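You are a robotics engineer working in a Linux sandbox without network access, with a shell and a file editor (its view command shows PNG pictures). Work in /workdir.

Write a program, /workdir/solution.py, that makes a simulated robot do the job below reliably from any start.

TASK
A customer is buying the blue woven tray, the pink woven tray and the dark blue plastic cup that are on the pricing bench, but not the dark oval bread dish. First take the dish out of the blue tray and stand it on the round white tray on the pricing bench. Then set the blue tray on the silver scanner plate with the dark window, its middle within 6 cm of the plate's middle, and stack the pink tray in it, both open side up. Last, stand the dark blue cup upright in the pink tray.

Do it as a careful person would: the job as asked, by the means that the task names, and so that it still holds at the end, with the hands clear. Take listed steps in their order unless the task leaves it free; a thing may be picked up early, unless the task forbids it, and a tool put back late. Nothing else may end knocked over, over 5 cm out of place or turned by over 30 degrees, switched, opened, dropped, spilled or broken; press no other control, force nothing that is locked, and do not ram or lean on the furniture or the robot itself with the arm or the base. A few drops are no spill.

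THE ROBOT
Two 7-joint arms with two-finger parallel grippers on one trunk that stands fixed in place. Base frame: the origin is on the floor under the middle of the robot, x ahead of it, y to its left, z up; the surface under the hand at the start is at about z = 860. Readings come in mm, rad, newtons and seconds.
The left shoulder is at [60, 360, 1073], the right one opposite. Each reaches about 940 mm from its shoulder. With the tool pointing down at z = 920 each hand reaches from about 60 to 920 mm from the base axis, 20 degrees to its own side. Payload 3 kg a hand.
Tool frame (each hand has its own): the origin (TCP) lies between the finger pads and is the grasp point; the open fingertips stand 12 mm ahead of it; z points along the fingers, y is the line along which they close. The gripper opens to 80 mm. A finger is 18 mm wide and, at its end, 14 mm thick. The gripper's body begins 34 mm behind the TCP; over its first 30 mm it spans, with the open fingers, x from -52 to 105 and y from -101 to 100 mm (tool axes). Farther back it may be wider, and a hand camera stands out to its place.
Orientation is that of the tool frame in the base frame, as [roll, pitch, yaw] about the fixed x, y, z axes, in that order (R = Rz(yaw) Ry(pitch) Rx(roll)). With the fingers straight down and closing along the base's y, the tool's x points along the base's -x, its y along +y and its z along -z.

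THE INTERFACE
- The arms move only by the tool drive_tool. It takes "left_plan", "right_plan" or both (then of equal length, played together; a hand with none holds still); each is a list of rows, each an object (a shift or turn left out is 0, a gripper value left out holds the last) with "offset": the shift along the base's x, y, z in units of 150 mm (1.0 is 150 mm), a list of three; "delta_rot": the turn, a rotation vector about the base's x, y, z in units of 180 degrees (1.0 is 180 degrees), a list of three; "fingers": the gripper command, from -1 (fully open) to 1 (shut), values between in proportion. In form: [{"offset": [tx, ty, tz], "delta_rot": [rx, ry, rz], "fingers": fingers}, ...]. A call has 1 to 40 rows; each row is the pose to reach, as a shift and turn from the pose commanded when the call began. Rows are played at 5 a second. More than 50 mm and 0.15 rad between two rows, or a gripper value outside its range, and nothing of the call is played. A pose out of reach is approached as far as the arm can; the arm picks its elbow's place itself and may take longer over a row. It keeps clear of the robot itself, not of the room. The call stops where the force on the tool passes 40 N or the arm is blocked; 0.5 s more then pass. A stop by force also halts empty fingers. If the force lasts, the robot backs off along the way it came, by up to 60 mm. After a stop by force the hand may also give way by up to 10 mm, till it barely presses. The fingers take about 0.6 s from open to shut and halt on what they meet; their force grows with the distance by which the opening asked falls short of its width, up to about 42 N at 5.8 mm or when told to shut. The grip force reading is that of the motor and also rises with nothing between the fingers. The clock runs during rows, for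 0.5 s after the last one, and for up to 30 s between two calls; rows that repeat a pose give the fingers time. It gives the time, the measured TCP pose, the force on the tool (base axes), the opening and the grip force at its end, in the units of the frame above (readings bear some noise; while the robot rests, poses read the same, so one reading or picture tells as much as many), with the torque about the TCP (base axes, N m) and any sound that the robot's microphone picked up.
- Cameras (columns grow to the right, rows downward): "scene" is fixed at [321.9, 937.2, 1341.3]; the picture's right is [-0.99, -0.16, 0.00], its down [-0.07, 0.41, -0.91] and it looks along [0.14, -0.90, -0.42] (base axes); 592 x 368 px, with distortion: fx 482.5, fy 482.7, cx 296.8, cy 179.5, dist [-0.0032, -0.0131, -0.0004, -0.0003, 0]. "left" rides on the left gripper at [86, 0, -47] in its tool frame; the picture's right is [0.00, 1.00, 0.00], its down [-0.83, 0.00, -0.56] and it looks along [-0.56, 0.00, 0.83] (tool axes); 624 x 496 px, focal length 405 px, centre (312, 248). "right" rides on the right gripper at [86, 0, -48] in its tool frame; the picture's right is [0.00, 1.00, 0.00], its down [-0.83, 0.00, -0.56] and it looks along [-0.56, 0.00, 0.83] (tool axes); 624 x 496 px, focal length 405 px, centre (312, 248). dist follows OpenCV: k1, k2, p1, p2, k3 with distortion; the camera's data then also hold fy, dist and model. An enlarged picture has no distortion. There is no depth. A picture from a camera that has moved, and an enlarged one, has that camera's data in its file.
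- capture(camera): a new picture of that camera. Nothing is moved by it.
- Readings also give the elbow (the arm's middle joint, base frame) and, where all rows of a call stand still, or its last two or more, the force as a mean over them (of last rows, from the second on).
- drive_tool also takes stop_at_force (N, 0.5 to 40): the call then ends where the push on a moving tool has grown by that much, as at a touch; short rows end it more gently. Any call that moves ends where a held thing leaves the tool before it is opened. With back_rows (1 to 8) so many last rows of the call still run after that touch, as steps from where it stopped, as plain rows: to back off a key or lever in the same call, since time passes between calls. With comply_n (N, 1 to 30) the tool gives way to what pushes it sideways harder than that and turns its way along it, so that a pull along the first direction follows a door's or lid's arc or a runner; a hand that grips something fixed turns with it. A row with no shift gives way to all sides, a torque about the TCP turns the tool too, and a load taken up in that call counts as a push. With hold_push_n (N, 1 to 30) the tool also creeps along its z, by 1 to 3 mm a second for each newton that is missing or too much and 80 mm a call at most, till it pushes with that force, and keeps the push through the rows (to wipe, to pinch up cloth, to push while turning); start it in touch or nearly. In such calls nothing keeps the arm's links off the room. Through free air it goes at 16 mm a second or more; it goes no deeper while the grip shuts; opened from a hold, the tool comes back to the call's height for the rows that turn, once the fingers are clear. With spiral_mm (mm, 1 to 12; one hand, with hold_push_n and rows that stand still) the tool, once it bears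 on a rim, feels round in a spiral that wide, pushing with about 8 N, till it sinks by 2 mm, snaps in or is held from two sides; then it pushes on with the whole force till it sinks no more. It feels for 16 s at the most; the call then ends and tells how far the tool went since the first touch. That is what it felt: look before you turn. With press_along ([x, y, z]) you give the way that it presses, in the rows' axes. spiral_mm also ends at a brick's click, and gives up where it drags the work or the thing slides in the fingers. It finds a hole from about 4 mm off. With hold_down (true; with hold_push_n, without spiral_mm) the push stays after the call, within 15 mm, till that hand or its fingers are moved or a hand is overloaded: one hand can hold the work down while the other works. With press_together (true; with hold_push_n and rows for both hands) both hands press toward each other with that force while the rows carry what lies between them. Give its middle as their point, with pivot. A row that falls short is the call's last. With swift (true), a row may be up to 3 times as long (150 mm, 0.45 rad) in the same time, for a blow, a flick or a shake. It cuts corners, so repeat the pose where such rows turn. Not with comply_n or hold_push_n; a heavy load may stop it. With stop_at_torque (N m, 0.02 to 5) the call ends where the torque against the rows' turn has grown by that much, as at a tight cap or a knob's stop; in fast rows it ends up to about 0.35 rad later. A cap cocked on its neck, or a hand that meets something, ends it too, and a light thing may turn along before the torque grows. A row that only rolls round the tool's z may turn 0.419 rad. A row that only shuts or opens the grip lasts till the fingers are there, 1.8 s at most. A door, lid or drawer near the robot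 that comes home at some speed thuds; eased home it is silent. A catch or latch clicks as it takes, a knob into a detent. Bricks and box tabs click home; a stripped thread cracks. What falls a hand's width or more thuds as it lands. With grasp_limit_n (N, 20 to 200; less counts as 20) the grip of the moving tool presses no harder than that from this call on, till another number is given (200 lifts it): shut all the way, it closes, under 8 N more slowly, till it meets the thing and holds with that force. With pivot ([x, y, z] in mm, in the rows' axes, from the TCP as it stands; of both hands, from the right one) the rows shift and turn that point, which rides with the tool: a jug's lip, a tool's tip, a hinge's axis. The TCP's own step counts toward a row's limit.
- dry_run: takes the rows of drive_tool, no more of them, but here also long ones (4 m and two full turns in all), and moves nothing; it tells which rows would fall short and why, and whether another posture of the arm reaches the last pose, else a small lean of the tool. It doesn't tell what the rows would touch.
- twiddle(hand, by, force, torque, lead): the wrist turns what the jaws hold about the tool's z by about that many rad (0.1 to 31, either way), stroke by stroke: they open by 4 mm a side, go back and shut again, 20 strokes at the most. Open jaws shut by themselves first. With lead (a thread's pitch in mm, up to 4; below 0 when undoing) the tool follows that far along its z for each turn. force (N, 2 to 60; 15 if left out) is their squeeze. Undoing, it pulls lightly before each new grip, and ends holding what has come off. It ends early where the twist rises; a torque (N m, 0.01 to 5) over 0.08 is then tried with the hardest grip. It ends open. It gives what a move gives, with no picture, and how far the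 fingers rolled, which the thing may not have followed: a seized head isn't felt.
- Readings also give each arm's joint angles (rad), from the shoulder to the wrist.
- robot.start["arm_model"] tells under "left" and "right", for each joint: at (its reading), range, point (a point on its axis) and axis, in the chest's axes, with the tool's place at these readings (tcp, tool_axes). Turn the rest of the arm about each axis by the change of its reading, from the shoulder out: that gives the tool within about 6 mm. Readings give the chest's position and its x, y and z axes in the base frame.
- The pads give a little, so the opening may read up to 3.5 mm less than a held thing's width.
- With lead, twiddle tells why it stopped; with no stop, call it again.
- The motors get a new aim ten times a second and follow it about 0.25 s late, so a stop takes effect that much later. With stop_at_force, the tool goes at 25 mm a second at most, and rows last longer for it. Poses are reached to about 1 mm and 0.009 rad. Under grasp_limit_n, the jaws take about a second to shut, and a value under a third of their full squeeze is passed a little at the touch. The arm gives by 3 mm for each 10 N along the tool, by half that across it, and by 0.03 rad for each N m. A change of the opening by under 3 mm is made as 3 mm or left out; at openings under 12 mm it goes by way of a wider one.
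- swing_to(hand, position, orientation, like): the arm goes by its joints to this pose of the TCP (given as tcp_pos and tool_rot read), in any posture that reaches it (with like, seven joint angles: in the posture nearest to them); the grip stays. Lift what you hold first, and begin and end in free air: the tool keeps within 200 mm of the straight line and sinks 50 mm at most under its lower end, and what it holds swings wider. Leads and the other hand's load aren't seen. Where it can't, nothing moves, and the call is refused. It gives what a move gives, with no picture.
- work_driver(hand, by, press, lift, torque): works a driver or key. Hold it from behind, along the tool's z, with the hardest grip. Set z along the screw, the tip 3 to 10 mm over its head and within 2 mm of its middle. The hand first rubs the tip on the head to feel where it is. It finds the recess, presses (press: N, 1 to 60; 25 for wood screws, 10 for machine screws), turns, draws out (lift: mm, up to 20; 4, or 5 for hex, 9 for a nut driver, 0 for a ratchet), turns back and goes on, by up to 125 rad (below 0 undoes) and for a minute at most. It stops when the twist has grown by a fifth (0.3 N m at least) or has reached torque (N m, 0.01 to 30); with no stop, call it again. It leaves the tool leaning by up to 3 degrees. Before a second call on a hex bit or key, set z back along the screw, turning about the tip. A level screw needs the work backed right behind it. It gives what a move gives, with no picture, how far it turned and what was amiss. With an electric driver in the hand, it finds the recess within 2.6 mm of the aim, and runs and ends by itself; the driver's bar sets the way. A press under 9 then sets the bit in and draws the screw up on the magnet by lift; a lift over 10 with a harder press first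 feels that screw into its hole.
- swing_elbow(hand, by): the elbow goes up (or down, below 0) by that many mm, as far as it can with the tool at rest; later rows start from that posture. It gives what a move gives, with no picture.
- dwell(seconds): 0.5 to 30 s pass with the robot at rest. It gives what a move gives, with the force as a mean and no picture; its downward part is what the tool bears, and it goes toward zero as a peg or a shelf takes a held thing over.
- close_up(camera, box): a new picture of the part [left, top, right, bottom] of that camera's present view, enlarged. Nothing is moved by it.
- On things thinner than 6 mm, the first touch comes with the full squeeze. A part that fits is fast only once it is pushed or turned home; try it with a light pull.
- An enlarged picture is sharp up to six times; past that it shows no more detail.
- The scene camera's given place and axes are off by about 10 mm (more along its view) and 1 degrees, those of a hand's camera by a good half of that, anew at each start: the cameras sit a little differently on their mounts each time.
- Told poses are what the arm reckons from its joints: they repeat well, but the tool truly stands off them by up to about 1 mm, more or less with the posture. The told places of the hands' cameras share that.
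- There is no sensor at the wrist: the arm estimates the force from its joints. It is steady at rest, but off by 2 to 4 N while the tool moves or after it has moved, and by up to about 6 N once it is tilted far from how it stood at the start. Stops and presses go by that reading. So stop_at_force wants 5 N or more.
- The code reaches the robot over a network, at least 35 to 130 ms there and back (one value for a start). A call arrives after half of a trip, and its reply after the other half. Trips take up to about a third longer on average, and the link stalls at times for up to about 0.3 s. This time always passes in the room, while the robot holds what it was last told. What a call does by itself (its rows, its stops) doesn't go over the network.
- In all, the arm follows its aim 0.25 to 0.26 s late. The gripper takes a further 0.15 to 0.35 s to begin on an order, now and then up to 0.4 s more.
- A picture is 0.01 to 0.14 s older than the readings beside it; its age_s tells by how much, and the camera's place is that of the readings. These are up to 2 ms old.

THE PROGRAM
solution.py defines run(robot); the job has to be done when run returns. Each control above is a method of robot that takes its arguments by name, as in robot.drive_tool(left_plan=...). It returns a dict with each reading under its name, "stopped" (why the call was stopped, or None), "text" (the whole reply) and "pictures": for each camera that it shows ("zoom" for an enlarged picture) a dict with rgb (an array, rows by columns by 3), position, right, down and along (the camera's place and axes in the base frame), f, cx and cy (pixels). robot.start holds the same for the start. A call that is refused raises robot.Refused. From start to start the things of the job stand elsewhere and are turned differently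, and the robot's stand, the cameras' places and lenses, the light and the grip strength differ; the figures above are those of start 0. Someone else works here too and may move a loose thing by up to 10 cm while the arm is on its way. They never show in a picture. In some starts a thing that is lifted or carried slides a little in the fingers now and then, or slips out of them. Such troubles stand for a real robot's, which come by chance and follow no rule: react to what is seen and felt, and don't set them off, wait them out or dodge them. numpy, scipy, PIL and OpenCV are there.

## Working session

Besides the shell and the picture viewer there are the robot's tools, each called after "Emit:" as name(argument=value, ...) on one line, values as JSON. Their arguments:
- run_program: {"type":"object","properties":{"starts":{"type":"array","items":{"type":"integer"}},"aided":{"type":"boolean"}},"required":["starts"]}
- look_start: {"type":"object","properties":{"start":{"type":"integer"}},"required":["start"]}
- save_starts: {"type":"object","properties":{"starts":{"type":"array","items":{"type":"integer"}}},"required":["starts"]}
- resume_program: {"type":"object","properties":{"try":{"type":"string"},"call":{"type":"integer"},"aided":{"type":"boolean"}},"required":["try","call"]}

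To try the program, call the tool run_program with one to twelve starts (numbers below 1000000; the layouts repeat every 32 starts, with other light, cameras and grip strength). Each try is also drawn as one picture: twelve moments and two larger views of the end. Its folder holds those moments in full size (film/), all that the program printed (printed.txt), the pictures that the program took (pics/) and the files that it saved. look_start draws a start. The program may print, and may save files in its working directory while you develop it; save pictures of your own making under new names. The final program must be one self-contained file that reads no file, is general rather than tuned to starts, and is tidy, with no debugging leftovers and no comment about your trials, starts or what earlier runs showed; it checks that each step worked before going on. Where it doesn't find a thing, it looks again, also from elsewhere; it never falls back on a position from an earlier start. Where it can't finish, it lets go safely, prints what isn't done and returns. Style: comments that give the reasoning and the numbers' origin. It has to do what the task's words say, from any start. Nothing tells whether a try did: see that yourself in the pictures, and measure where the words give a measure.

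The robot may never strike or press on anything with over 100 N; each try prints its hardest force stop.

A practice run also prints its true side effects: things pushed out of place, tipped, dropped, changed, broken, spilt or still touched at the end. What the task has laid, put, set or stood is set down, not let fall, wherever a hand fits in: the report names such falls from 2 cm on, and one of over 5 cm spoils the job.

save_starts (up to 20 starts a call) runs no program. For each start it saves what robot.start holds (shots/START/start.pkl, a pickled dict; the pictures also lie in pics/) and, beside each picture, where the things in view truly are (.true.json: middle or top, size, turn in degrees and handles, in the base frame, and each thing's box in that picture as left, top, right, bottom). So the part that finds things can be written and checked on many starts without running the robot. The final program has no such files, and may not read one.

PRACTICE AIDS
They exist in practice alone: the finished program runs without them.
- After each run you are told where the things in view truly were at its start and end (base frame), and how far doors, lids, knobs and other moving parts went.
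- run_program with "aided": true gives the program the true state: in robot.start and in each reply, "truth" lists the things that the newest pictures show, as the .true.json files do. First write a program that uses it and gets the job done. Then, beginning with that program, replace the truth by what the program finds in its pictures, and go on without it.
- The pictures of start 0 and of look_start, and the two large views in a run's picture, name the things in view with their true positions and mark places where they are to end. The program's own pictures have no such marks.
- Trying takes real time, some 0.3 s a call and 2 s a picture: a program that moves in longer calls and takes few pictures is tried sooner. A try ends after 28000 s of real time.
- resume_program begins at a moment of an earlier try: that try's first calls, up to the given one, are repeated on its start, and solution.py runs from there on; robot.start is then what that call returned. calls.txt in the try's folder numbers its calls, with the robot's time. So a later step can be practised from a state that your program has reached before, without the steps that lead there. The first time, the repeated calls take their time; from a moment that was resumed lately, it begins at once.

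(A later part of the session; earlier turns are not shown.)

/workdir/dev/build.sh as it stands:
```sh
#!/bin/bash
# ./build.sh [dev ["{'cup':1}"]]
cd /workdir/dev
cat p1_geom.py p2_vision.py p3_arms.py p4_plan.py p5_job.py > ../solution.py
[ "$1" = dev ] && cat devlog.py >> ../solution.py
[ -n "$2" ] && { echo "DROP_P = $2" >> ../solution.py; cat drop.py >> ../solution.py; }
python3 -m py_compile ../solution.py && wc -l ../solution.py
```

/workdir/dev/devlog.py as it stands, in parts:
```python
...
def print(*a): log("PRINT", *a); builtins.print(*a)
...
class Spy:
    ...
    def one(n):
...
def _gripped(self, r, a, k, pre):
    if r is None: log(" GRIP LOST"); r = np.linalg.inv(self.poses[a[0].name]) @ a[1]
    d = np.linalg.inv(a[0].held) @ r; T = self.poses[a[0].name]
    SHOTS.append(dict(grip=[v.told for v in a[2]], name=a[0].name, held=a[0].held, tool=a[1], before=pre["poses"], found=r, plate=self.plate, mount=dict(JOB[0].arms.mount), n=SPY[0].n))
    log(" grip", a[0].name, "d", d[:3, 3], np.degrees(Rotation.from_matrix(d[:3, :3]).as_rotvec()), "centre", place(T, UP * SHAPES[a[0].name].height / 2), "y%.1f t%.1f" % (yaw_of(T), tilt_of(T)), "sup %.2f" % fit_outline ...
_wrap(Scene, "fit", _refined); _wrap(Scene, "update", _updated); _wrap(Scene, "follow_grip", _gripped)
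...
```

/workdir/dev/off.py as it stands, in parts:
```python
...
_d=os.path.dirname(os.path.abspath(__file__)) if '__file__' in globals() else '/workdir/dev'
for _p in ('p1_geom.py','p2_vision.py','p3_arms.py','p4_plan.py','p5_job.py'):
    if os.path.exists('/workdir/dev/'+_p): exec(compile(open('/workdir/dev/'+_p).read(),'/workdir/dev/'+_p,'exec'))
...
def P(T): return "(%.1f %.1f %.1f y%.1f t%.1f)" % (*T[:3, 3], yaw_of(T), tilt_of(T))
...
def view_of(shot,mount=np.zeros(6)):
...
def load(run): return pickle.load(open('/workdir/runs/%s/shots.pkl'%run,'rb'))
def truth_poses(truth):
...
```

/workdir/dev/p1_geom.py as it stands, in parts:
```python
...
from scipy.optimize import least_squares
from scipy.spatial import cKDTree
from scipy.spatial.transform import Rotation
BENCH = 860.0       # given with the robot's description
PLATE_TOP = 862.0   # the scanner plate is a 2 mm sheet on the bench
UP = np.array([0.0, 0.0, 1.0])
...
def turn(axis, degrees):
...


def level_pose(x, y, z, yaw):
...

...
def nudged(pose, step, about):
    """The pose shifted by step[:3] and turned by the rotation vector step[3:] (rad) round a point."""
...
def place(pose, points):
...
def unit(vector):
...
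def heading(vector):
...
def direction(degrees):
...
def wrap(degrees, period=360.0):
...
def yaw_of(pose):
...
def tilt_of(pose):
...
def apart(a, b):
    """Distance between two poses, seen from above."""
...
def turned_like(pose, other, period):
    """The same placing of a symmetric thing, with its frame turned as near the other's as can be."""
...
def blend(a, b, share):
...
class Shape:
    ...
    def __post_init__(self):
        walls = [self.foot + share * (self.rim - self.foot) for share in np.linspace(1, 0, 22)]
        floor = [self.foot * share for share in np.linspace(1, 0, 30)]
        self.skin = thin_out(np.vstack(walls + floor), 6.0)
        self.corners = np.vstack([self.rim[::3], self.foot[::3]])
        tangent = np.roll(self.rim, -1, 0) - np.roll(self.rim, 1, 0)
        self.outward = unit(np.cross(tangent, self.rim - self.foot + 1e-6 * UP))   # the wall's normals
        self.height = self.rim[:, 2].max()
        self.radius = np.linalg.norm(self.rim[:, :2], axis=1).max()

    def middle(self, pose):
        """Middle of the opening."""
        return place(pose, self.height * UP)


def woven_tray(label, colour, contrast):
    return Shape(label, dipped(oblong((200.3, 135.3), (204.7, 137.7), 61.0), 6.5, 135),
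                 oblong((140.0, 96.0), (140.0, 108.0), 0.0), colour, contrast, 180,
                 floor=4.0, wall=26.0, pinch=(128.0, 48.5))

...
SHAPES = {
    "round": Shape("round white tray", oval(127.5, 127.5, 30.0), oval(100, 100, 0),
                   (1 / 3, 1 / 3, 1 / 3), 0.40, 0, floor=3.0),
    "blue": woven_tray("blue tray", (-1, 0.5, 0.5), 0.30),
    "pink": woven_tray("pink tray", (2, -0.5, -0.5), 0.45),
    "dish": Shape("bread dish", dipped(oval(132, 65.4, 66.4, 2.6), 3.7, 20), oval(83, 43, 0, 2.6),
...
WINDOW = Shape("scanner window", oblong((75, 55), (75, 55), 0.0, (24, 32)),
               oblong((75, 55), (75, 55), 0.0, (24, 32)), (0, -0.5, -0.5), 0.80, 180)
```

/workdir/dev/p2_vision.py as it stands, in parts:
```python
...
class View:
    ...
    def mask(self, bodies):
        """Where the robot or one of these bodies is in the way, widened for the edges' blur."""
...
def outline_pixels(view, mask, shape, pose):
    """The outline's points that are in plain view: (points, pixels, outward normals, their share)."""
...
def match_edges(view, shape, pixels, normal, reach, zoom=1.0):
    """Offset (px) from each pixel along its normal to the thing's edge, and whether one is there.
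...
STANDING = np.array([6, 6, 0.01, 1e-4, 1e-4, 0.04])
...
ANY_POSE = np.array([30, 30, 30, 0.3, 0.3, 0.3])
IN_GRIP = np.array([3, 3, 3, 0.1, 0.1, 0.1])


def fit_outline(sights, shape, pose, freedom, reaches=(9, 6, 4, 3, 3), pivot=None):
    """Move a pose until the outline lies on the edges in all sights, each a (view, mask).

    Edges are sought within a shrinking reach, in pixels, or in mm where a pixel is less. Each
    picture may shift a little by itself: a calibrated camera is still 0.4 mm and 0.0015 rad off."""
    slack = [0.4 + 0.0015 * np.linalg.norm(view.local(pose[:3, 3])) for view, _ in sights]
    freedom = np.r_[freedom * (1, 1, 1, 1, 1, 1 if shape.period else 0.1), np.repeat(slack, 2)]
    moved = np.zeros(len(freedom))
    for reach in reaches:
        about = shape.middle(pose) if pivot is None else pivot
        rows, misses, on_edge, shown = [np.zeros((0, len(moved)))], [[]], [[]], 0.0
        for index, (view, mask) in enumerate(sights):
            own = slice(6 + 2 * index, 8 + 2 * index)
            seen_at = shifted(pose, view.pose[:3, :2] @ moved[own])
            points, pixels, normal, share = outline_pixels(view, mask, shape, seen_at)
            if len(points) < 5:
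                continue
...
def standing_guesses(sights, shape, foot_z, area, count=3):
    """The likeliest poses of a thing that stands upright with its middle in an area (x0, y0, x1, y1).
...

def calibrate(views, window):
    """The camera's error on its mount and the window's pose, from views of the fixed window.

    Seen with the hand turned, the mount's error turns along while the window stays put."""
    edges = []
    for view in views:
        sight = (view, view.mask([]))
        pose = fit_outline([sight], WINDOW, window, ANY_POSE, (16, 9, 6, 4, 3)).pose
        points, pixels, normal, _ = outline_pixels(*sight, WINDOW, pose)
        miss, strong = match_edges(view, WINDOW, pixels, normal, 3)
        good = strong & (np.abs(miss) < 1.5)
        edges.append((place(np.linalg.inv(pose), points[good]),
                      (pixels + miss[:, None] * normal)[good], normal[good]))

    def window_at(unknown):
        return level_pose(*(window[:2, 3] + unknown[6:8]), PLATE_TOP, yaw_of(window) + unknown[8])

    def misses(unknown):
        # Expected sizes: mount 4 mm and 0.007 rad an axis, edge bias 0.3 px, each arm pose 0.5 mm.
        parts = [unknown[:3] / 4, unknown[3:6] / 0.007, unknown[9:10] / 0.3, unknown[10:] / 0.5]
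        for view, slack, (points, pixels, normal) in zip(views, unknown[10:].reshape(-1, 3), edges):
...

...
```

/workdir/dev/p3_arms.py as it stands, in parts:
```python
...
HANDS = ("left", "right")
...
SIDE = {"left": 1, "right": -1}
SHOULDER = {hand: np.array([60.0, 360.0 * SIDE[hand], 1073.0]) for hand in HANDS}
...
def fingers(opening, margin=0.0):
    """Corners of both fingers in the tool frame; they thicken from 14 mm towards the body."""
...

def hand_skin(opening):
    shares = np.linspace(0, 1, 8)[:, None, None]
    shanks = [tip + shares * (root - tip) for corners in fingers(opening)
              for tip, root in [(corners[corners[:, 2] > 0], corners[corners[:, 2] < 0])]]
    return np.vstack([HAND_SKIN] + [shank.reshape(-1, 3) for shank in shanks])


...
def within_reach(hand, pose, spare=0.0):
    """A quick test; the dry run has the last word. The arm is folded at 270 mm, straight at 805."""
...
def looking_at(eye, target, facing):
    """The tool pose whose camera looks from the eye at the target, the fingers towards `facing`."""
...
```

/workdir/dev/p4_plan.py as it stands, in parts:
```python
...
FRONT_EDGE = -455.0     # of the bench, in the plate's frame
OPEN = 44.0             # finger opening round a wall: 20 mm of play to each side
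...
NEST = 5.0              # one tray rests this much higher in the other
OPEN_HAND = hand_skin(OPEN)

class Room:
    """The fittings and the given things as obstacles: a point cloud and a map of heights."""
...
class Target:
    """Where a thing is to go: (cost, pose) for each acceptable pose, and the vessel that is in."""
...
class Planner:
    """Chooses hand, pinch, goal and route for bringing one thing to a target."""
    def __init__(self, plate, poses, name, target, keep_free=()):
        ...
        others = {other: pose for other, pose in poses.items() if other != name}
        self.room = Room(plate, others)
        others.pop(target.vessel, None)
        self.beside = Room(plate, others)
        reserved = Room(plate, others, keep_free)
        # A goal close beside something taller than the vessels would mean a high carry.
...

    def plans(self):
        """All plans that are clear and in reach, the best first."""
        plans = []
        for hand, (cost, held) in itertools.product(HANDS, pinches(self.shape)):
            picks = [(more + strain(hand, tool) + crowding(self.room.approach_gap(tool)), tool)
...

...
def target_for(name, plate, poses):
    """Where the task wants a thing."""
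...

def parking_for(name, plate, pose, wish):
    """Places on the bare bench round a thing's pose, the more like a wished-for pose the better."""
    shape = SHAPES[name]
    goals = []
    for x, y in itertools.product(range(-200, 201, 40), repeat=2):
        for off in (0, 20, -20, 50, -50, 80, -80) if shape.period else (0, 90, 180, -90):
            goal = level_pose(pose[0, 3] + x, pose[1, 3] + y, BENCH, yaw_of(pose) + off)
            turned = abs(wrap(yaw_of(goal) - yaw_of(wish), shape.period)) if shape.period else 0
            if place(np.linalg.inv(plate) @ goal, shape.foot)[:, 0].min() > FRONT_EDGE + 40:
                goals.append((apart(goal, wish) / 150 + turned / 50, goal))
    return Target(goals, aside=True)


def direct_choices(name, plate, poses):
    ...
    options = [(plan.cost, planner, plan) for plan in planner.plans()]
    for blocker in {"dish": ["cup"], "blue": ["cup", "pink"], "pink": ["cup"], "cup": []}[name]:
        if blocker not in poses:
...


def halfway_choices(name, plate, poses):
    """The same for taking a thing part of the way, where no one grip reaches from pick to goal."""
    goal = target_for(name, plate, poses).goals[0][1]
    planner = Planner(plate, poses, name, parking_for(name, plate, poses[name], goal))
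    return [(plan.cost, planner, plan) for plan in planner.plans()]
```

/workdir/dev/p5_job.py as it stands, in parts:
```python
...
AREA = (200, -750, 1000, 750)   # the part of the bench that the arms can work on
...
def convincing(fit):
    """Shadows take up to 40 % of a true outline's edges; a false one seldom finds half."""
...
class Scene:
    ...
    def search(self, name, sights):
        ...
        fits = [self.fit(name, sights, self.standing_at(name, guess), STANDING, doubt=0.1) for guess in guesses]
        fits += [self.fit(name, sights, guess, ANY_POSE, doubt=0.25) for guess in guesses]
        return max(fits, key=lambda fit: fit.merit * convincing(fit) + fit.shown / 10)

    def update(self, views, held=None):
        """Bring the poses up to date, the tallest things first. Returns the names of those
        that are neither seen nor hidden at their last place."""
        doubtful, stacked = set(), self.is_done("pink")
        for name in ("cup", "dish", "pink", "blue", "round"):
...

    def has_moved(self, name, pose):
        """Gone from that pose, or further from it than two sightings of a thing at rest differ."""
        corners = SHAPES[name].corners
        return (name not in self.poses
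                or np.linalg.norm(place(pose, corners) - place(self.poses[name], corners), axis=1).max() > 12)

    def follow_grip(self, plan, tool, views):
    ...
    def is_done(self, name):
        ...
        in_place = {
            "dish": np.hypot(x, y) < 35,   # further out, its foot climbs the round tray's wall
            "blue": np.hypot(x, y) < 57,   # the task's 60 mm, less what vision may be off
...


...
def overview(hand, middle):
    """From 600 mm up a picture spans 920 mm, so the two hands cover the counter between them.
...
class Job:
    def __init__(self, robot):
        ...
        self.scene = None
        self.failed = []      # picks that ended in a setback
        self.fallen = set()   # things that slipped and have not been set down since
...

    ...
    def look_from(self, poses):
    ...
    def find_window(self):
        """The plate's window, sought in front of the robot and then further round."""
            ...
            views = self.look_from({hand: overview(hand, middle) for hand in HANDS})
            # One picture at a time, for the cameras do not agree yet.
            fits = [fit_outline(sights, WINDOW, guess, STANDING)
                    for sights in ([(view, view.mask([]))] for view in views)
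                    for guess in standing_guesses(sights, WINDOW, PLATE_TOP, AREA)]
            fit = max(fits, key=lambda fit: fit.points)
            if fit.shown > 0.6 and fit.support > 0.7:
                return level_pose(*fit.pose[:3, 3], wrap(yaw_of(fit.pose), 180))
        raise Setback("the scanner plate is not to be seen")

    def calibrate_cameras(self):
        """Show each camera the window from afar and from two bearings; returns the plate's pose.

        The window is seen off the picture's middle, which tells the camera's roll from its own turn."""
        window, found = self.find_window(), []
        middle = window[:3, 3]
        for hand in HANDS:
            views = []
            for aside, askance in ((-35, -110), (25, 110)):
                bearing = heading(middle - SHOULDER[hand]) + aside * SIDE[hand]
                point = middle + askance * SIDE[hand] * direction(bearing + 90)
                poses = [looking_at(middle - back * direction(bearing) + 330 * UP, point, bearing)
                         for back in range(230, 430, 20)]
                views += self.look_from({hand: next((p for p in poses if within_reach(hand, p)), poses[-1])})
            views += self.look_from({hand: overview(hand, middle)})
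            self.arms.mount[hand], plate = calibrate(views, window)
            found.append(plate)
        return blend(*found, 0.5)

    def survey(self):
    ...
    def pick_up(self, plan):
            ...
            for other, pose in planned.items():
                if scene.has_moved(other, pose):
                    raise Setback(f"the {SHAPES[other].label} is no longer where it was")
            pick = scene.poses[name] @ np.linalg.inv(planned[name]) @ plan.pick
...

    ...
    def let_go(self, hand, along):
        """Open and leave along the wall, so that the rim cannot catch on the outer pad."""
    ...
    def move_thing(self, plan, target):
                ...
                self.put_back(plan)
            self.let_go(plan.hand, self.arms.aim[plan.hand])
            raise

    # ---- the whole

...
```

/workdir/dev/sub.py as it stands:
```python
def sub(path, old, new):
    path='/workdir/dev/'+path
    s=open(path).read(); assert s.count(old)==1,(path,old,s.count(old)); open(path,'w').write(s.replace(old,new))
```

```bash
cd /workdir/dev; python3 - <<'E'
from sub import sub
sub('p2_vision.py','''def calibrate(views, window):''','''def fit_window(view, area, freedom):
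    """The scanner's window as one picture shows it; uncalibrated pictures do not agree on its place."""
    sights = [(view, view.mask([]))]
    guesses = standing_guesses(sights, WINDOW, PLATE_TOP, area)
    return max((fit_outline(sights, WINDOW, guess, freedom) for guess in guesses), key=lambda fit: fit.points)


def calibrate(views, window):''')
sub('p2_vision.py','''    edges = []
    for view in views:
        sight = (view, view.mask([]))
        pose = fit_outline([sight], WINDOW, window, ANY_POSE, (16, 9, 6, 4, 3)).pose
        points, pixels, normal, _ = outline_pixels(*sight, WINDOW, pose)
''','''    edges, near = [], np.r_[window[:2, 3] - 60, window[:2, 3] + 60]
    for view in views:
        pose = turned_like(fit_window(view, near, ANY_POSE).pose, window, WINDOW.period)
        points, pixels, normal, _ = outline_pixels(view, view.mask([]), WINDOW, pose)
''')
sub('p2_vision.py','freedom, reaches=(9, 6, 4, 3, 3), pivot=None)','freedom, pivot=None)')
sub('p2_vision.py','for reach in reaches:','for reach in (9, 6, 4, 3, 3):')
sub('p5_job.py','''            # One picture at a time, for the cameras do not agree yet.
            fits = [fit_outline(sights, WINDOW, guess, STANDING)
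                    for sights in ([(view, view.mask([]))] for view in views)
                    for guess in standing_guesses(sights, WINDOW, PLATE_TOP, AREA)]
            fit = max(fits, key=lambda fit: fit.points)
''','''            fit = max((fit_window(view, AREA, STANDING) for view in views), key=lambda fit: fit.points)
''')
sub('p5_job.py','''    def calibrate_cameras(self):
        """Show each camera the window from afar and from two bearings; returns the plate's pose.

        The window is seen off the picture's middle, which tells the camera's roll from its own turn."""
        window, found = self.find_window(), []
        middle = window[:3, 3]
        for hand in HANDS:
            views = []
            for aside, askance in ((-35, -110), (25, 110)):
                bearing = heading(middle - SHOULDER[hand]) + aside * SIDE[hand]
                point = middle + askance * SIDE[hand] * direction(bearing + 90)
                poses = [looking_at(middle - back * direction(bearing) + 330 * UP, point, bearing)
                         for back in range(230, 430, 20)]
                views += self.look_from({hand: next((p for p in poses if within_reach(hand, p)), poses[-1])})
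            views += self.look_from({hand: overview(hand, middle)})
            self.arms.mount[hand], plate = calibrate(views, window)
            found.append(plate)
        return blend(*found, 0.5)
''','''    def calibrate_camera(self, hand, window, asides):
        """Show a camera the window from afar and from two bearings; returns the plate's pose.

        The window is seen off the picture's middle, which tells the camera's roll from its own turn."""
        middle, views = window[:3, 3], []
        for aside, askance in zip(asides, (-110, 110)):
            bearing = heading(middle - SHOULDER[hand]) + aside * SIDE[hand]
            point = middle + askance * SIDE[hand] * direction(bearing + 90)
            poses = [looking_at(middle - back * direction(bearing) + 330 * UP, point, bearing)
                     for back in range(230, 430, 20)]
            views += self.look_from({hand: next((p for p in poses if within_reach(hand, p)), poses[-1])})
        views += self.look_from({hand: overview(hand, middle)})
        self.arms.mount[hand], plate = calibrate(views, window)
        return plate

    def calibrate_cameras(self):
        """The plate's pose. Each camera finds it to about 1.5 mm; if they differ by more than
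        twice that, one was misled, and both look again from other bearings."""
        window = self.find_window()
        for asides in ((-35, 25), (-20, 35)):
            found = [self.calibrate_camera(hand, window, asides) for hand in HANDS]
            if apart(*found) < 4:
                break
        return blend(*found, 0.5)
''')
sub('devlog.py','IN_GRIP * 1e-3, (3,))','IN_GRIP * 1e-3)')
E
cat > t18.py <<'E'
# calibration over recorded runs
exec(open('/workdir/dev/off.py').read())
import glob
for run in sorted(sum([glob.glob('/workdir/runs/%s*'%p) for p in sys.argv[1:]],[])):
    run=os.path.basename(run); A=load(run); S=[s for s in A if 'pic' in s][:8]
    if [s['cam'] for s in S]!=['left','right']+['left']*3+['right']*3: print(run,'skip'); continue
    vs=[view_of(s) for s in S]
    fit=max((fit_window(v,AREA,STANDING) for v in vs[:2]),key=lambda f:f.points); window=level_pose(*fit.pose[:3, 3], wrap(yaw_of(fit.pose), 180))
    t=[truth_poses(s['truth']).get('plate') for s in S if s['truth']]; t=[x for x in t if x is not None]
    near=np.r_[window[:2, 3] - 60, window[:2, 3] + 60]
    sup=[fit_window(v,near,ANY_POSE).support for v in vs[2:]]
    f=[calibrate(vs[i:i+3],window)[1] for i in (2,5)]
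    print(run,'%.2f %.2f'%(fit.shown,fit.support),'minsup %.2f'%min(sup),'apart %.1f'%apart(*f),[ '%.1f'%apart(x,t[0]) for x in f] if t else '', 'yaw %.1f %.1f'%(yaw_of(f[0]),yaw_of(f[1])))
E
python3 t18.py 013 014 017 018
```

```text
013_start10 0.96 1.00 minsup 0.78 apart 7.4 ['6.5', '1.0'] yaw 1.2 -0.1
013_start11 0.88 1.00 minsup 1.00 apart 0.3 ['0.4', '0.5'] yaw 0.0 -0.0
013_start12 1.00 0.78 minsup 1.00 apart 1.3 ['1.4', '0.3'] yaw -0.3 -0.1
013_start14 skip
013_start15 1.00 1.00 minsup 1.00 apart 1.1 ['1.8', '1.0'] yaw -0.0 0.2
013_start16 0.85 0.84 minsup 0.77 apart 3.0 ['3.1', '0.3'] yaw 1.3 0.1
013_start17 skip
013_start18 skip
013_start19 1.00 1.00 minsup 0.77 apart 5.1 ['5.0', '0.2'] yaw 1.0 -0.1
013_start6 1.00 1.00 minsup 1.00 apart 0.7 ['0.7', '0.2'] yaw -0.0 -0.1
014_start14 0.82 0.99 minsup 1.00 apart 1.0 ['0.5', '0.6'] yaw 0.1 0.1
014_start16 1.00 0.87 minsup 1.00 apart 1.2 ['0.8', '0.4'] yaw 0.2 0.1
014_start18 0.62 0.93 minsup 1.00 apart 0.8 ['0.5', '0.6'] yaw -0.0 0.0
014_start21 1.00 1.00 minsup 1.00 apart 1.3 ['1.4', '0.2'] yaw 0.0 -0.0
014_start22 1.00 1.00 minsup 1.00 apart 1.7 ['1.0', '0.9'] yaw 0.0 0.1
014_start23 1.00 1.00 minsup 1.00 apart 1.8 ['1.2', '0.8'] yaw -0.1 -0.3
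014_start24 0.98 1.00 minsup 1.00 apart 1.8 ['1.3', '0.6'] yaw 0.1 0.3
014_start6 1.00 1.00 minsup 1.00 apart 0.6 ['0.8', '0.5'] yaw 0.0 -0.1
017_start14 0.84 0.99 minsup 1.00 apart 1.1 ['0.3', '0.7'] yaw 0.1 -0.0
017_start23 1.00 1.00 minsup 1.00 apart 1.4 ['0.8', '1.0'] yaw -0.0 -0.3
017_start24 1.00 1.00 minsup 1.00 apart 1.7 ['1.2', '0.6'] yaw -0.0 0.2
017_start25 1.00 1.00 minsup 1.00 apart 0.3 ['0.5', '0.4'] yaw -0.1 -0.1
017_start26 0.84 0.85 minsup 1.00 apart 1.1 ['0.5', '0.6'] yaw 0.3 -0.0
017_start27 1.00 1.00 minsup 1.00 apart 1.2 ['0.9', '0.2'] yaw 0.1 0.3
017_start28 1.00 1.00 minsup 1.00 apart 1.6 ['1.1', '0.7'] yaw -0.0 -0.1
017_start29 1.00 0.83 minsup 1.00 apart 2.3 ['1.0', '1.3'] yaw 0.0 0.2
017_start30 1.00 1.00 minsup 1.00 apart 1.6 ['0.8', '0.9'] yaw 0.0 0.1
017_start31 0.89 1.00 minsup 1.00 apart 1.6 ['0.7', '0.9'] yaw -0.1 -0.4
018_start100 1.00 1.00 minsup 1.00 apart 1.0 ['0.7', '0.4'] yaw 0.0 0.0
018_start101 1.00 1.00 minsup 1.00 apart 0.6 ['0.1', '0.7'] yaw -0.1 -0.0
018_start102 1.00 1.00 minsup 1.00 apart 0.2 ['0.7', '0.6'] yaw -0.1 -0.0
018_start103 0.94 1.00 minsup 1.00 apart 0.1 ['0.7', '0.5'] yaw 0.0 0.0
018_start104 1.00 1.00 minsup 1.00 apart 0.4 ['0.7', '0.7'] yaw -0.0 -0.2
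018_start105 0.88 1.00 minsup 1.00 apart 1.6 ['0.6', '1.0'] yaw -0.1 0.0
018_start106 1.00 1.00 minsup 1.00 apart 0.9 ['0.9', '0.8'] yaw 0.1 0.1
018_start107 1.00 1.00 minsup 1.00 apart 1.9 ['1.5', '0.6'] yaw 0.1 0.1
```

```bash
cd /workdir/dev; cat > t17.py <<'E'
# calibration overlay of the worst view: python3 t17.py run...
exec(open('/workdir/dev/off.py').read())
ims=[]
for run in sys.argv[1:]:
  S=[s for s in load(run) if 'pic' in s][:8]
  vs=[view_of(s) for s in S]
  fit=max((fit_window(v,AREA,STANDING) for v in vs[:2]),key=lambda f:f.points); window=level_pose(*fit.pose[:3, 3], wrap(yaw_of(fit.pose), 180)); print(P(window))
  near=np.r_[window[:2, 3] - 60, window[:2, 3] + 60]
  F=[(fit_window(v,near,ANY_POSE),v,s) for v,s in zip(vs[2:],S[2:])]
  f,v,s=min(F,key=lambda x:x[0].support); print(s['n'],P(f.pose),f.shown,f.support)
  points, pixels, normal, _ = outline_pixels(v,v.mask([]), WINDOW, f.pose)
  miss, strong = match_edges(v, WINDOW, pixels, normal, 3); good = strong & (np.abs(miss) < 1.5)
  c=pixels.mean(0).astype(int); k=2
  im=cv2.resize(s['pic']['rgb'][...,::-1],None,fx=k,fy=k,interpolation=cv2.INTER_CUBIC)
  for q,g in zip(pixels+miss[:,None]*normal,good): cv2.circle(im,tuple(int(round(x)) for x in (q+.5)*k-.5),1,(0,255,0) if g else (0,0,255),-1)
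  im=cv2.copyMakeBorder(im,250,250,250,250,0); ims.append(im[c[1]*k+30:c[1]*k+470,c[0]*k:c[0]*k+500])
cv2.imwrite('/workdir/view/a.png',np.hstack(ims))
E
python3 t17.py 013_start10 013_start16 013_start19
```

```text
(713.4 -96.2 862.0 y0.1 t0.0)
9 (663.2 -87.1 861.1 y0.9 t3.9) 0.6875 0.7792207792207793
(697.2 -58.2 862.0 y0.2 t0.0)
9 (660.2 -42.5 861.9 y0.6 t2.2) 0.6517857142857143 0.7671232876712328
(712.4 -102.5 862.0 y0.3 t0.0)
9 (673.4 -113.4 862.8 y-0.2 t0.9) 0.6964285714285714 0.7692307692307693
```

View /workdir/view/a.png

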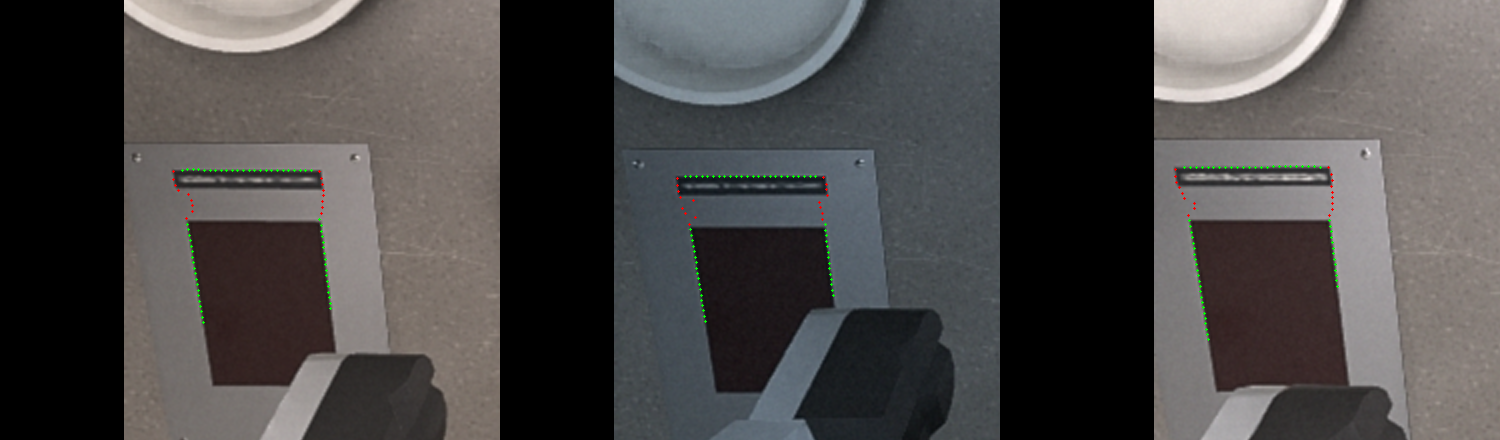

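```bash
cd /workdir/dev; python3 - <<'E'
from sub import sub
sub('p2_vision.py','''def fit_window(view, area, freedom):
    """The scanner's window as one picture shows it; uncalibrated pictures do not agree on its place."""
    sights = [(view, view.mask([]))]
    guesses = standing_guesses(sights, WINDOW, PLATE_TOP, area)
    return max((fit_outline(sights, WINDOW, guess, freedom) for guess in guesses), key=lambda fit: fit.points)
''','''def fit_window(views, area):
    """The scanner's window in the picture that shows it best; uncalibrated ones disagree on its place.

    Gaps in the outline weigh heavily, for the black label beside the window can pass for its end."""
    fits = [fit_outline(sights, WINDOW, guess, UNCALIBRATED)
            for sights in ([(view, view.mask([]))] for view in views)
            for guess in standing_guesses(sights, WINDOW, PLATE_TOP, area)]
    return max(fits, key=lambda fit: fit.points * fit.support ** 4)
''')
sub('p2_vision.py','fit_window(view, near, ANY_POSE)','fit_window([view], near)')
sub('p2_vision.py','IN_GRIP = np.array([3, 3, 3, 0.1, 0.1, 0.1])\n','IN_GRIP = np.array([3, 3, 3, 0.1, 0.1, 0.1])\nUNCALIBRATED = np.array([10, 10, 10, 0.03, 0.03, 0.04])\n')
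sub('p5_job.py','fit = max((fit_window(view, AREA, STANDING) for view in views), key=lambda fit: fit.points)','fit = fit_window(views, AREA)')
sub('p5_job.py','return level_pose(*fit.pose[:3, 3], wrap(yaw_of(fit.pose), 180))','return level_pose(*fit.pose[:2, 3], PLATE_TOP, wrap(yaw_of(fit.pose), 180))')
sub('t18.py','fit=max((fit_window(v,AREA,STANDING) for v in vs[:2]),key=lambda f:f.points); window=level_pose(*fit.pose[:3, 3],','fit=fit_window(vs[:2],AREA); window=level_pose(*fit.pose[:2, 3], PLATE_TOP,')
sub('t18.py','fit_window(v,near,ANY_POSE)','fit_window([v],near)')
E
python3 t18.py 011 013 014 017 018 | awk '{printf "%s | ", $0; if (NR%2==0) print ""}' | sed 's/minsup//g; s/apart//g; s/_start/_/g'
```

```text
011_1 1.00 1.00  1.00  0.4 ['0.8', '1.1'] yaw -0.1 -0.1 | 011_2 1.00 1.00  1.00  1.6 ['0.8', '1.1'] yaw 0.1 -0.1 | 
011_3 0.81 1.00  1.00  1.8 ['0.8', '1.4'] yaw -0.0 0.1 | 011_5 1.00 1.00  1.00  0.3 ['0.1', '0.2'] yaw 0.0 -0.1 | 
011_6 1.00 1.00  1.00  0.9 ['0.6', '0.4'] yaw 0.1 -0.1 | 011_7 skip | 
011_8 0.98 1.00  1.00  2.5 ['1.5', '1.1'] yaw 0.2 -0.1 | 011_9 0.78 1.00  1.00  0.2 ['0.6', '0.6'] yaw 0.0 -0.1 | 
013_10 1.00 1.00  1.00  0.7 ['0.9', '1.0'] yaw 0.1 -0.1 | 013_11 0.88 1.00  1.00  0.2 ['0.4', '0.5'] yaw 0.0 -0.0 | 
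013_12 1.00 1.00  1.00  1.3 ['1.3', '0.3'] yaw -0.3 -0.1 | 013_14 skip | 
013_15 1.00 1.00  1.00  1.1 ['1.8', '0.9'] yaw -0.0 0.2 | 013_16 0.86 1.00  1.00  0.9 ['0.9', '0.2'] yaw 0.2 0.1 | 
013_17 skip | 013_18 skip | 
013_19 1.00 1.00  1.00  1.0 ['0.8', '0.3'] yaw -0.1 -0.1 | 013_6 1.00 1.00  0.79  1.1 ['1.0', '0.3'] yaw -0.0 -0.1 | 
014_14 0.83 1.00  1.00  1.1 ['0.5', '0.7'] yaw 0.1 0.0 | 014_16 1.00 1.00  1.00  1.1 ['0.8', '0.3'] yaw 0.2 0.1 | 
014_18 0.62 1.00  1.00  0.8 ['0.6', '0.6'] yaw 0.0 0.0 | 014_21 1.00 1.00  1.00  1.3 ['1.4', '0.2'] yaw 0.0 -0.0 | 
014_22 1.00 1.00  1.00  1.7 ['1.0', '0.9'] yaw 0.0 0.1 | 014_23 1.00 1.00  1.00  1.8 ['1.2', '0.9'] yaw -0.1 -0.3 | 
014_24 0.98 1.00  1.00  1.9 ['1.3', '0.8'] yaw 0.1 0.3 | 014_6 1.00 1.00  1.00  0.5 ['0.8', '0.5'] yaw 0.0 -0.1 | 
017_14 0.85 1.00  1.00  1.0 ['0.3', '0.7'] yaw 0.0 -0.0 | 017_23 1.00 1.00  1.00  1.5 ['0.7', '1.1'] yaw -0.0 -0.3 | 
017_24 1.00 1.00  1.00  1.6 ['1.2', '0.5'] yaw 0.0 0.2 | 017_25 1.00 1.00  1.00  0.2 ['0.5', '0.5'] yaw -0.1 -0.1 | 
017_26 0.86 1.00  1.00  1.1 ['0.5', '0.6'] yaw 0.3 -0.1 | 017_27 1.00 1.00  1.00  1.2 ['0.9', '0.3'] yaw 0.1 0.3 | 
017_28 1.00 1.00  1.00  1.5 ['1.1', '0.6'] yaw -0.0 -0.1 | 017_29 1.00 1.00  1.00  2.2 ['1.0', '1.2'] yaw 0.0 0.2 | 
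017_30 1.00 1.00  1.00  1.6 ['0.8', '0.9'] yaw 0.0 0.1 | 017_31 0.89 1.00  1.00  1.7 ['0.7', '1.1'] yaw -0.1 -0.4 | 
018_100 1.00 1.00  1.00  1.1 ['0.7', '0.5'] yaw 0.0 0.0 | 018_101 1.00 1.00  1.00  0.5 ['0.1', '0.6'] yaw -0.1 -0.0 | 
018_102 1.00 1.00  1.00  0.2 ['0.6', '0.5'] yaw -0.1 -0.0 | 018_103 0.95 1.00  1.00  0.2 ['0.7', '0.5'] yaw 0.0 0.1 | 
018_104 1.00 1.00  1.00  0.4 ['0.7', '0.6'] yaw -0.1 -0.2 | 018_105 0.88 1.00  1.00  1.6 ['0.6', '1.1'] yaw -0.1 0.0 | 
018_106 1.00 1.00  1.00  0.7 ['0.9', '0.6'] yaw 0.1 0.1 | 018_107 1.00 1.00  1.00  2.0 ['1.5', '0.6'] yaw 0.1 0.1 | 
```

```bash
cd /workdir/dev; cat t13.py; python3 - <<'E'
from sub import sub
sub('p1_geom.py','''        return place(pose, self.height * UP)
''','''        return place(pose, self.height * UP)

    def tipped(self, pose, degrees):
        """The pose of a thing that leans, leaning further about its lowest point."""
        corners, axis = place(pose, self.corners), unit(np.cross(UP, pose[:3, 2]))
        return nudged(pose, np.r_[0, 0, 0, np.radians(degrees) * axis], corners[corners[:, 2].argmin()])
''')
sub('p5_job.py','''        fits += [self.fit(name, sights, guess, ANY_POSE, doubt=0.25) for guess in guesses]
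        return max(fits, key=lambda fit: fit.merit * convincing(fit) + fit.shown / 10)
''','''        fits += [self.fit(name, sights, guess, ANY_POSE, doubt=0.25) for guess in guesses]
        best = max(fits, key=lambda fit: fit.support * (fit.shown > 0.3))
        if tilt_of(best.pose) > 2:   # from above, a steep lean looks much like a slight one
            fits += [self.fit(name, sights, SHAPES[name].tipped(best.pose, more), ANY_POSE, doubt=0.25)
                     for more in (5, 10, 15)]
        return max(fits, key=lambda fit: fit.merit * convincing(fit) + fit.shown / 10)
''')
E
python3 t13.py 018_start100 018_start104 018_start103 2>&1 | cut -c1-220 | tail -50
```

```text
# replay every update of the given runs from its recorded "before" state; print where the result differs, and supports
__name__='x'
exec(open('/workdir/dev/ov.py').read())
import glob
sup={n:[] for n in SHAPES}
for d in sorted(sum((glob.glob('/workdir/runs/%s*'%a) for a in sys.argv[1:]),[])):
    run=os.path.basename(d)
    if not os.path.exists(d+'/shots.pkl'): continue
    for r,views in records(run):
        if 'update' not in r or r['n']>130: continue
        sc=Scene(r['plate']); sc.poses=dict(r['before'])
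        doubt=sc.update(views,held=r['held'])
        msg=[]
        for n in SHAPES:
            a,b=sc.poses.get(n),r['after'].get(n)
            if (a is None)!=(b is None) or (a is not None and np.linalg.norm(a[:3,3]-b[:3,3])>2.5): msg.append('%s now %s was %s'%(n,a is not None and P(a),b is not None and P(b)))
            if a is not None and n!=r['held']:
                f=fit_outline(sc.sights(n,views),SHAPES[n],a,STANDING*1e-2,(3,))
                if f.shown>.3: sup[n].append(f.support)
        if msg or doubt: print(run,r['n'],doubt or '',*msg)
for n,v in sup.items(): print(n,len(v),np.percentile(v,[0,2,10,50]))
018_start103 112 {'dish'}
018_start104 110  pink now (617.4 175.0 901.8 y148.5 t16.7) was (622.9 179.3 877.1 y148.4 t8.2)
018_start104 115 {'pink'}
018_start104 121  pink now (617.6 176.6 902.1 y148.6 t16.7) was (623.0 180.8 877.8 y148.4 t8.4)
018_start104 126 {'pink'}
round 60 [0.86 0.88 0.95 1.  ]
blue 48 [0.74 0.9  0.97 1.  ]
pink 40 [0.91 0.93 0.98 1.  ]
dish 51 [0.44 0.53 0.66 0.78]
cup 53 [0.78 0.82 0.88 1.  ]
```

```bash
cd /workdir/runs; for f in 01[478]_*/out.txt; do echo -n "${f%/out.txt}: "; grep -o "dish [0-9,-]* y[0-9-]* t[0-9]* \[[0-9. ]*\]" $f | awk '{gsub(/[\[\]]/,""); if ($5>0.3) print $6}' | sort -n | head -2 | tr '\n' ' '; grep -c -E "dish (LOST|DOUBT)" $f; done | paste - - - 
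```

```text
014_start14: 0.68 0.70 0	014_start16: 0.70 0.75 0	014_start18: 0.71 0.73 0
014_start21: 0.75 0.76 0	014_start22: 0.70 0.70 0	014_start23: 0.76 0.76 0
014_start24: 0.70 0.70 0	014_start6: 0.73 0.73 0	017_start14: 0.71 0.71 0
017_start23: 0.73 0.74 0	017_start24: 0.70 0.70 0	017_start25: 0.67 0.68 1
017_start26: 0.73 0.73 0	017_start27: 0.73 0.73 0	017_start28: 0.72 0.72 0
017_start29: 0.65 0.66 0	017_start30: 0.68 0.68 0	017_start31: 0.63 0.65 0
018_start100: 0.59 0.71 0	018_start101: 0.66 0.73 0	018_start102: 0.76 0.76 0
018_start103: 0.52 0.53 7	018_start104: 0.61 0.61 0	018_start105: 0.63 0.63 0
018_start106: 0.75 0.79 0	018_start107: 0.62 0.63 0	
```

```bash
cd /workdir/runs; grep -E "dish (LOST|DOUBT)" -A1 017_start25/out.txt | cut -c1-250; grep -E "dish [0-9,-]* y[0-9-]* t[0-9]* \[[0-9.]* 0.6[0-5]" 017_start31/out.txt | cut -c1-200 | head -3; cd ../dev; sed -i 's/STANDING\*1e-2,(3,))/STANDING*1e-2)/' t13.py; n=$(grep -E "dish (LOST|DOUBT)" ../runs/017_start25/out.txt | sed 's/.*see#\([0-9]*\).*/\1/'); python3 ov.py 017_start25 $n
```

```text
 see#109 round 388,-27,860 y0 t0 [0.68 0.96] | blue 711,-34,862 y90 t0 [0.41 1.00] | dish DOUBT
    true tray 709,-33,989 y-90 t1
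 see#165 round 515,-72,860 y0 t0 [0.70 0.98] | pink 803,-102,867 y97 t0 [0.51 0.99] | dish 494,-70,863 y88 t0 [0.71 0.65]
 see#168 round 515,-71,860 y0 t0 [0.65 0.98] | pink 803,-102,867 y97 t0 [0.50 0.95] | dish 494,-72,863 y88 t0 [0.64 0.63]
```

View /workdir/view/ov.png

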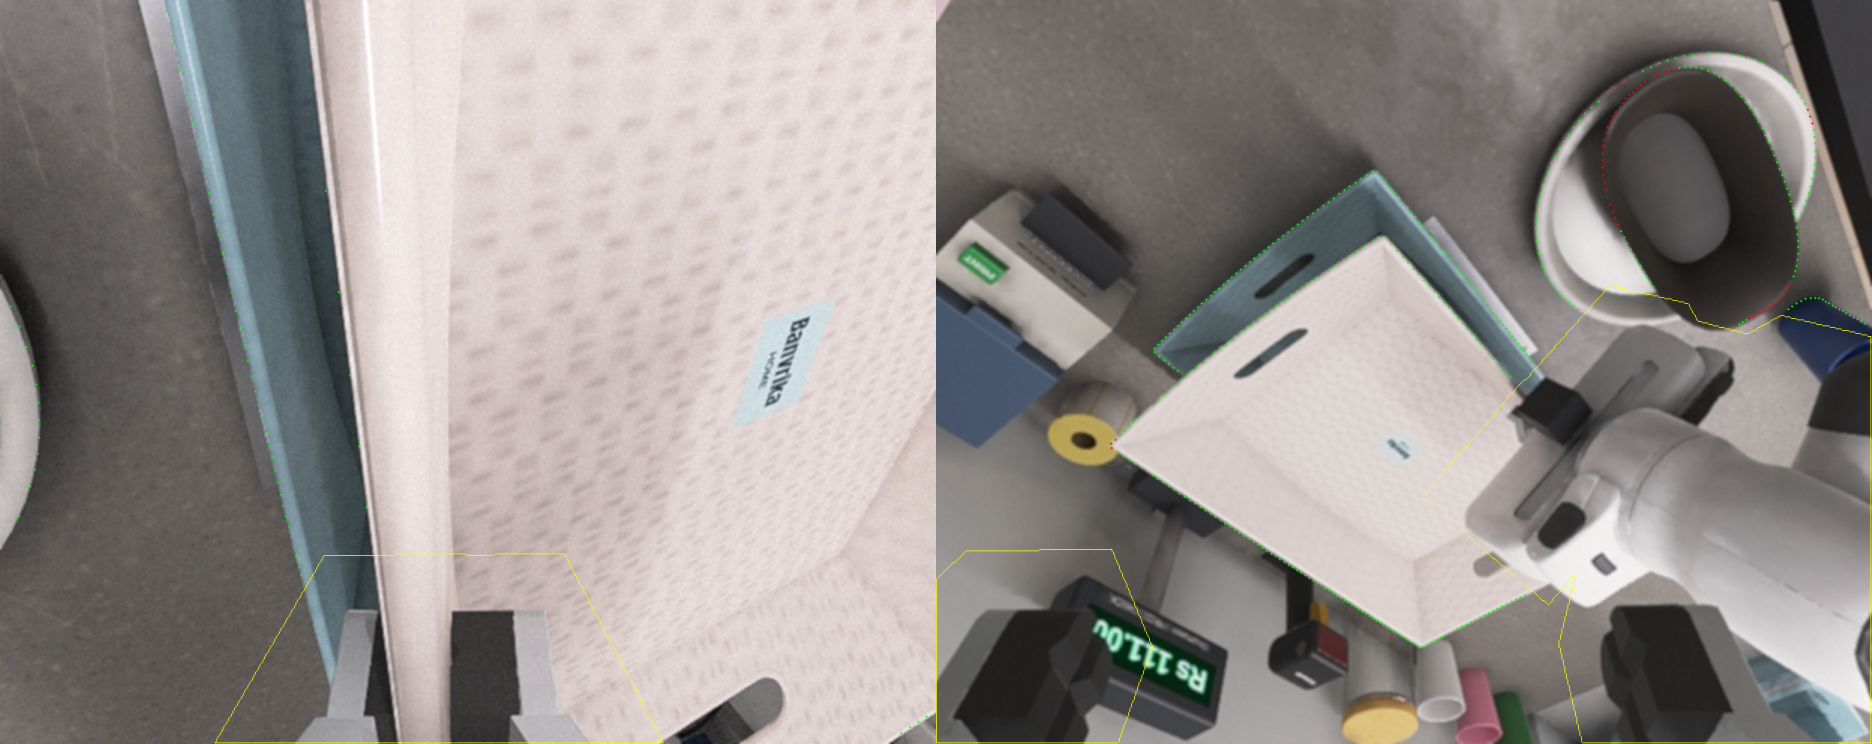

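```bash
cd /workdir/dev; python3 - <<'E'
from sub import sub
sub('p1_geom.py','from scipy.spatial import cKDTree','from scipy.spatial import ConvexHull, cKDTree')
sub('p1_geom.py','''        self.radius = np.linalg.norm(self.rim[:, :2], axis=1).max()
''','''        self.radius = np.linalg.norm(self.rim[:, :2], axis=1).max()

    def bears(self, pose, points):
        """Whether any point is in the vessel or over its opening, by more than vision may be off."""
        faces = ConvexHull(np.vstack([self.corners, self.rim[::3] + 200 * UP])).equations
        return (place(np.linalg.inv(pose), points) @ faces[:, :3].T + faces[:, 3]).max(1).min() < -4
''')
sub('p3_arms.py','''def hand_skin(opening):
    shares = np.linspace(0, 1, 8)[:, None, None]
    shanks = [tip + shares * (root - tip) for corners in fingers(opening)
''','''def hand_skin(*openings):
    shares = np.linspace(0, 1, 8)[:, None, None]
    shanks = [tip + shares * (root - tip) for opening in openings for corners in fingers(opening)
''')
sub('p4_plan.py','OPEN_HAND = hand_skin(OPEN)','PINCHING_HAND = hand_skin(OPEN, 0)')
s=open('p4_plan.py').read().replace('OPEN_HAND','PINCHING_HAND'); open('p4_plan.py','w').write(s)
sub('p4_plan.py','''        self.room = Room(plate, others)
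        others.pop''','''        self.room = Room(plate, others)
        self.loaded = any(self.shape.bears(self.pose, place(pose, SHAPES[other].skin))
                          for other, pose in others.items())
        others.pop''')
sub('p4_plan.py','''        """All plans that are clear and in reach, the best first."""
        plans = []
''','''        """All plans that are clear and in reach, the best first; none while it bears another thing."""
        if self.loaded:
            return []
        plans = []
''')
sub('p4_plan.py','''def parking_for(name, plate, pose, wish):
    """Places on the bare bench round a thing's pose, the more like a wished-for pose the better."""
    shape = SHAPES[name]
    goals = []
    for x, y in itertools.product(range(-200, 201, 40), repeat=2):
        for off in (0, 20, -20, 50, -50, 80, -80) if shape.period else (0, 90, 180, -90):
            goal = level_pose(pose[0, 3] + x, pose[1, 3] + y, BENCH, yaw_of(pose) + off)
            turned = abs(wrap(yaw_of(goal) - yaw_of(wish), shape.period)) if shape.period else 0
            if place(np.linalg.inv(plate) @ goal, shape.foot)[:, 0].min() > FRONT_EDGE + 40:
                goals.append((apart(goal, wish) / 150 + turned / 50, goal))
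    return Target(goals, aside=True)
''','''def remoteness(shape, pose, wish):
    """Cost of a pose that differs from a wished-for one."""
    turned = abs(wrap(yaw_of(pose) - yaw_of(wish), shape.period)) if shape.period else 0
    return apart(pose, wish) / 150 + turned / 50


def parking_for(name, plate, pose, wish, limit=np.inf):
    """Places on the bare bench round a thing's pose, the more like a wished-for pose the better."""
    shape = SHAPES[name]
    turns = (0, 20, -20, 50, -50, 80, -80) if shape.period else (0, 90, 180, -90)
    goals = [level_pose(pose[0, 3] + x, pose[1, 3] + y, BENCH, yaw_of(pose) + off)
             for x, y, off in itertools.product(range(-200, 201, 40), range(-200, 201, 40), turns)]
    return Target([(cost, goal) for goal in goals if (cost := remoteness(shape, goal, wish)) < limit
                   and place(np.linalg.inv(plate) @ goal, shape.foot)[:, 0].min() > FRONT_EDGE + 40], aside=True)
''')
sub('p4_plan.py','''{"dish": ["cup"], "blue": ["cup", "pink"], "pink": ["cup"], "cup": []}[name]:''','''{"dish": ["cup", "pink", "blue"], "blue": ["cup", "pink"], "pink": ["cup"], "cup": []}[name]:''')
sub('p4_plan.py','''    goal = target_for(name, plate, poses).goals[0][1]
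    planner = Planner(plate, poses, name, parking_for(name, plate, poses[name], goal))
    return [(plan.cost, planner, plan) for plan in planner.plans()]
''','''    options = []
    for _, goal in Planner(plate, poses, name, target_for(name, plate, poses)).goals[:1]:
        closer = remoteness(SHAPES[name], poses[name], goal) - 0.25
        planner = Planner(plate, poses, name, parking_for(name, plate, poses[name], goal, closer))
        options += [(plan.cost, planner, plan) for plan in planner.plans()]
    return options
''')
sub('p5_job.py','''    def has_moved(self, name, pose):
        """Gone from that pose, or further from it than two sightings of a thing at rest differ."""
        corners = SHAPES[name].corners
        return (name not in self.poses
                or np.linalg.norm(place(pose, corners) - place(self.poses[name], corners), axis=1).max() > 12)
''','''    def shift_from(self, name, pose):
        """How far any part of a thing now is from where it was at that pose."""
        if name not in self.poses:
            return np.inf
        corners = SHAPES[name].corners
        return np.linalg.norm(place(pose, corners) - place(self.poses[name], corners), axis=1).max()
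''')
sub('p5_job.py','''                if scene.has_moved(other, pose):
''','''                # Two sightings of a thing at rest agree within 12 mm. Where setbacks go on, they do
                # not, and the closer look has to count.
                if scene.shift_from(other, pose) > 12 * (1 + len(self.failed)):
''')
sub('p5_job.py','''            self.let_go(plan.hand, self.arms.aim[plan.hand])
            raise
''','''            self.let_go(plan.hand, self.arms.aim[plan.hand])
            raise
        self.failed.clear()
''')
sub('p5_job.py','# picks that ended in a setback','# picks that have ended in a setback since the last good move')
sub('p5_job.py','''np.hypot(x, y) < 35,   # further out, its foot climbs the round tray's wall''','''np.hypot(x, y) < 57,   # its foot (43 mm aside) is on the round tray's floor (100 mm)''')
E
python3 --version; cat t5.py | head -30
```

```text
Python 3.13.15
exec(open('/workdir/dev/off.py').read())
import json,glob
def layout(n):
    T={}
    for f in glob.glob('/workdir/shots/%d/pics/*.true.json'%n):
        th=[t for t in json.load(open(f))['things'] if not(t['name']=='woven tray' and (t['centre'][1]>700 or abs(t['centre'][2]-891)>3))]
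        T.update(truth_poses(th))
    return T
if __name__=='__main__':
  for n in map(int,sys.argv[1:]) if len(sys.argv)>1 else range(32):
    T=layout(n)
    if len(T)<6: print(n,'missing',T.keys()); continue
    plate=T.pop('plate'); out=[]; t=time.time()
    for name in ('dish','blue','pink','cup'):
        for k in range(3):
            ch=[o[1:] for o in sorted(direct_choices(name,plate,T),key=lambda o:o[0])]; r=None
            for pl,p in ch:
                r=pl.route(p,T[p.name])
                if r: break
            if not r: out.append(name+' NONE %d'%len(ch)); break
            pk=max((x@np.linalg.inv(p.held))[2,3] for x in r)-BENCH
            lean=180-tilt_of(p.pick)
            out.append('%s%s %s c%.1f l%.0f/%d g%.0f/%.0f h%.0f t%.0f'%(p.name[:4],'' if p.name==name else '(PARK)',p.hand[0],p.cost,lean,180-tilt_of(p.put),pl.room.hand_gap(p.pick),pl.beside.hand_gap(p.put),pk,turn_needed(p.hand,p.pick,p.put))+(' s%.0f,%.0f,%.0f'%(*(p.goal[:2,3]-plate[:2,3]),wrap(yaw_of(p.goal)-90,180)) if name in('blue','cup') else ''))
            T[p.name]=p.goal
            if p.name==name: break
    print(n,' | '.join(out),'%.0fs'%(time.time()-t),flush=True)
```

```bash
cd /workdir/dev; python3 t5.py 0 7 14 22 | cut -c1-260; ./build.sh dev "dict(dish=.5,blue=.9,pink=.8,cup=0)"
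```

```text
0 dish r c2.1 l16/30 g15/22 h93 t-90 | blue r c2.8 l26/20 g22/14 h101 t75 s-30,-30,-15 | pink l c1.2 l26/20 g22/22 h136 t83 | cup l c1.6 l5/5 g22/22 h112 t45 s-30,-30,-45 7s
7 dish r c2.1 l16/30 g15/22 h93 t-90 | blue r c3.3 l26/20 g22/13 h142 t-83 s45,0,7 | pink l c1.1 l26/20 g22/22 h136 t94 | cup r c2.0 l5/5 g22/22 h112 t7 s45,0,-83 13s
14 dish r c2.1 l16/30 g15/22 h93 t-90 | blue r c2.3 l26/20 g22/14 h142 t-90 s30,15,0 | pink l c0.2 l26/20 g22/22 h136 t21 | cup l c1.8 l5/5 g22/22 h112 t30 s5,15,-60 13s
22 dish r c2.1 l16/30 g15/22 h93 t-90 | blue r c1.9 l26/20 g22/14 h141 t90 s30,0,-0 | pink l c0.9 l26/20 g22/22 h136 t-96 | cup r c1.7 l5/5 g22/22 h112 t0 s30,0,90 13s
1455 ../solution.py
```

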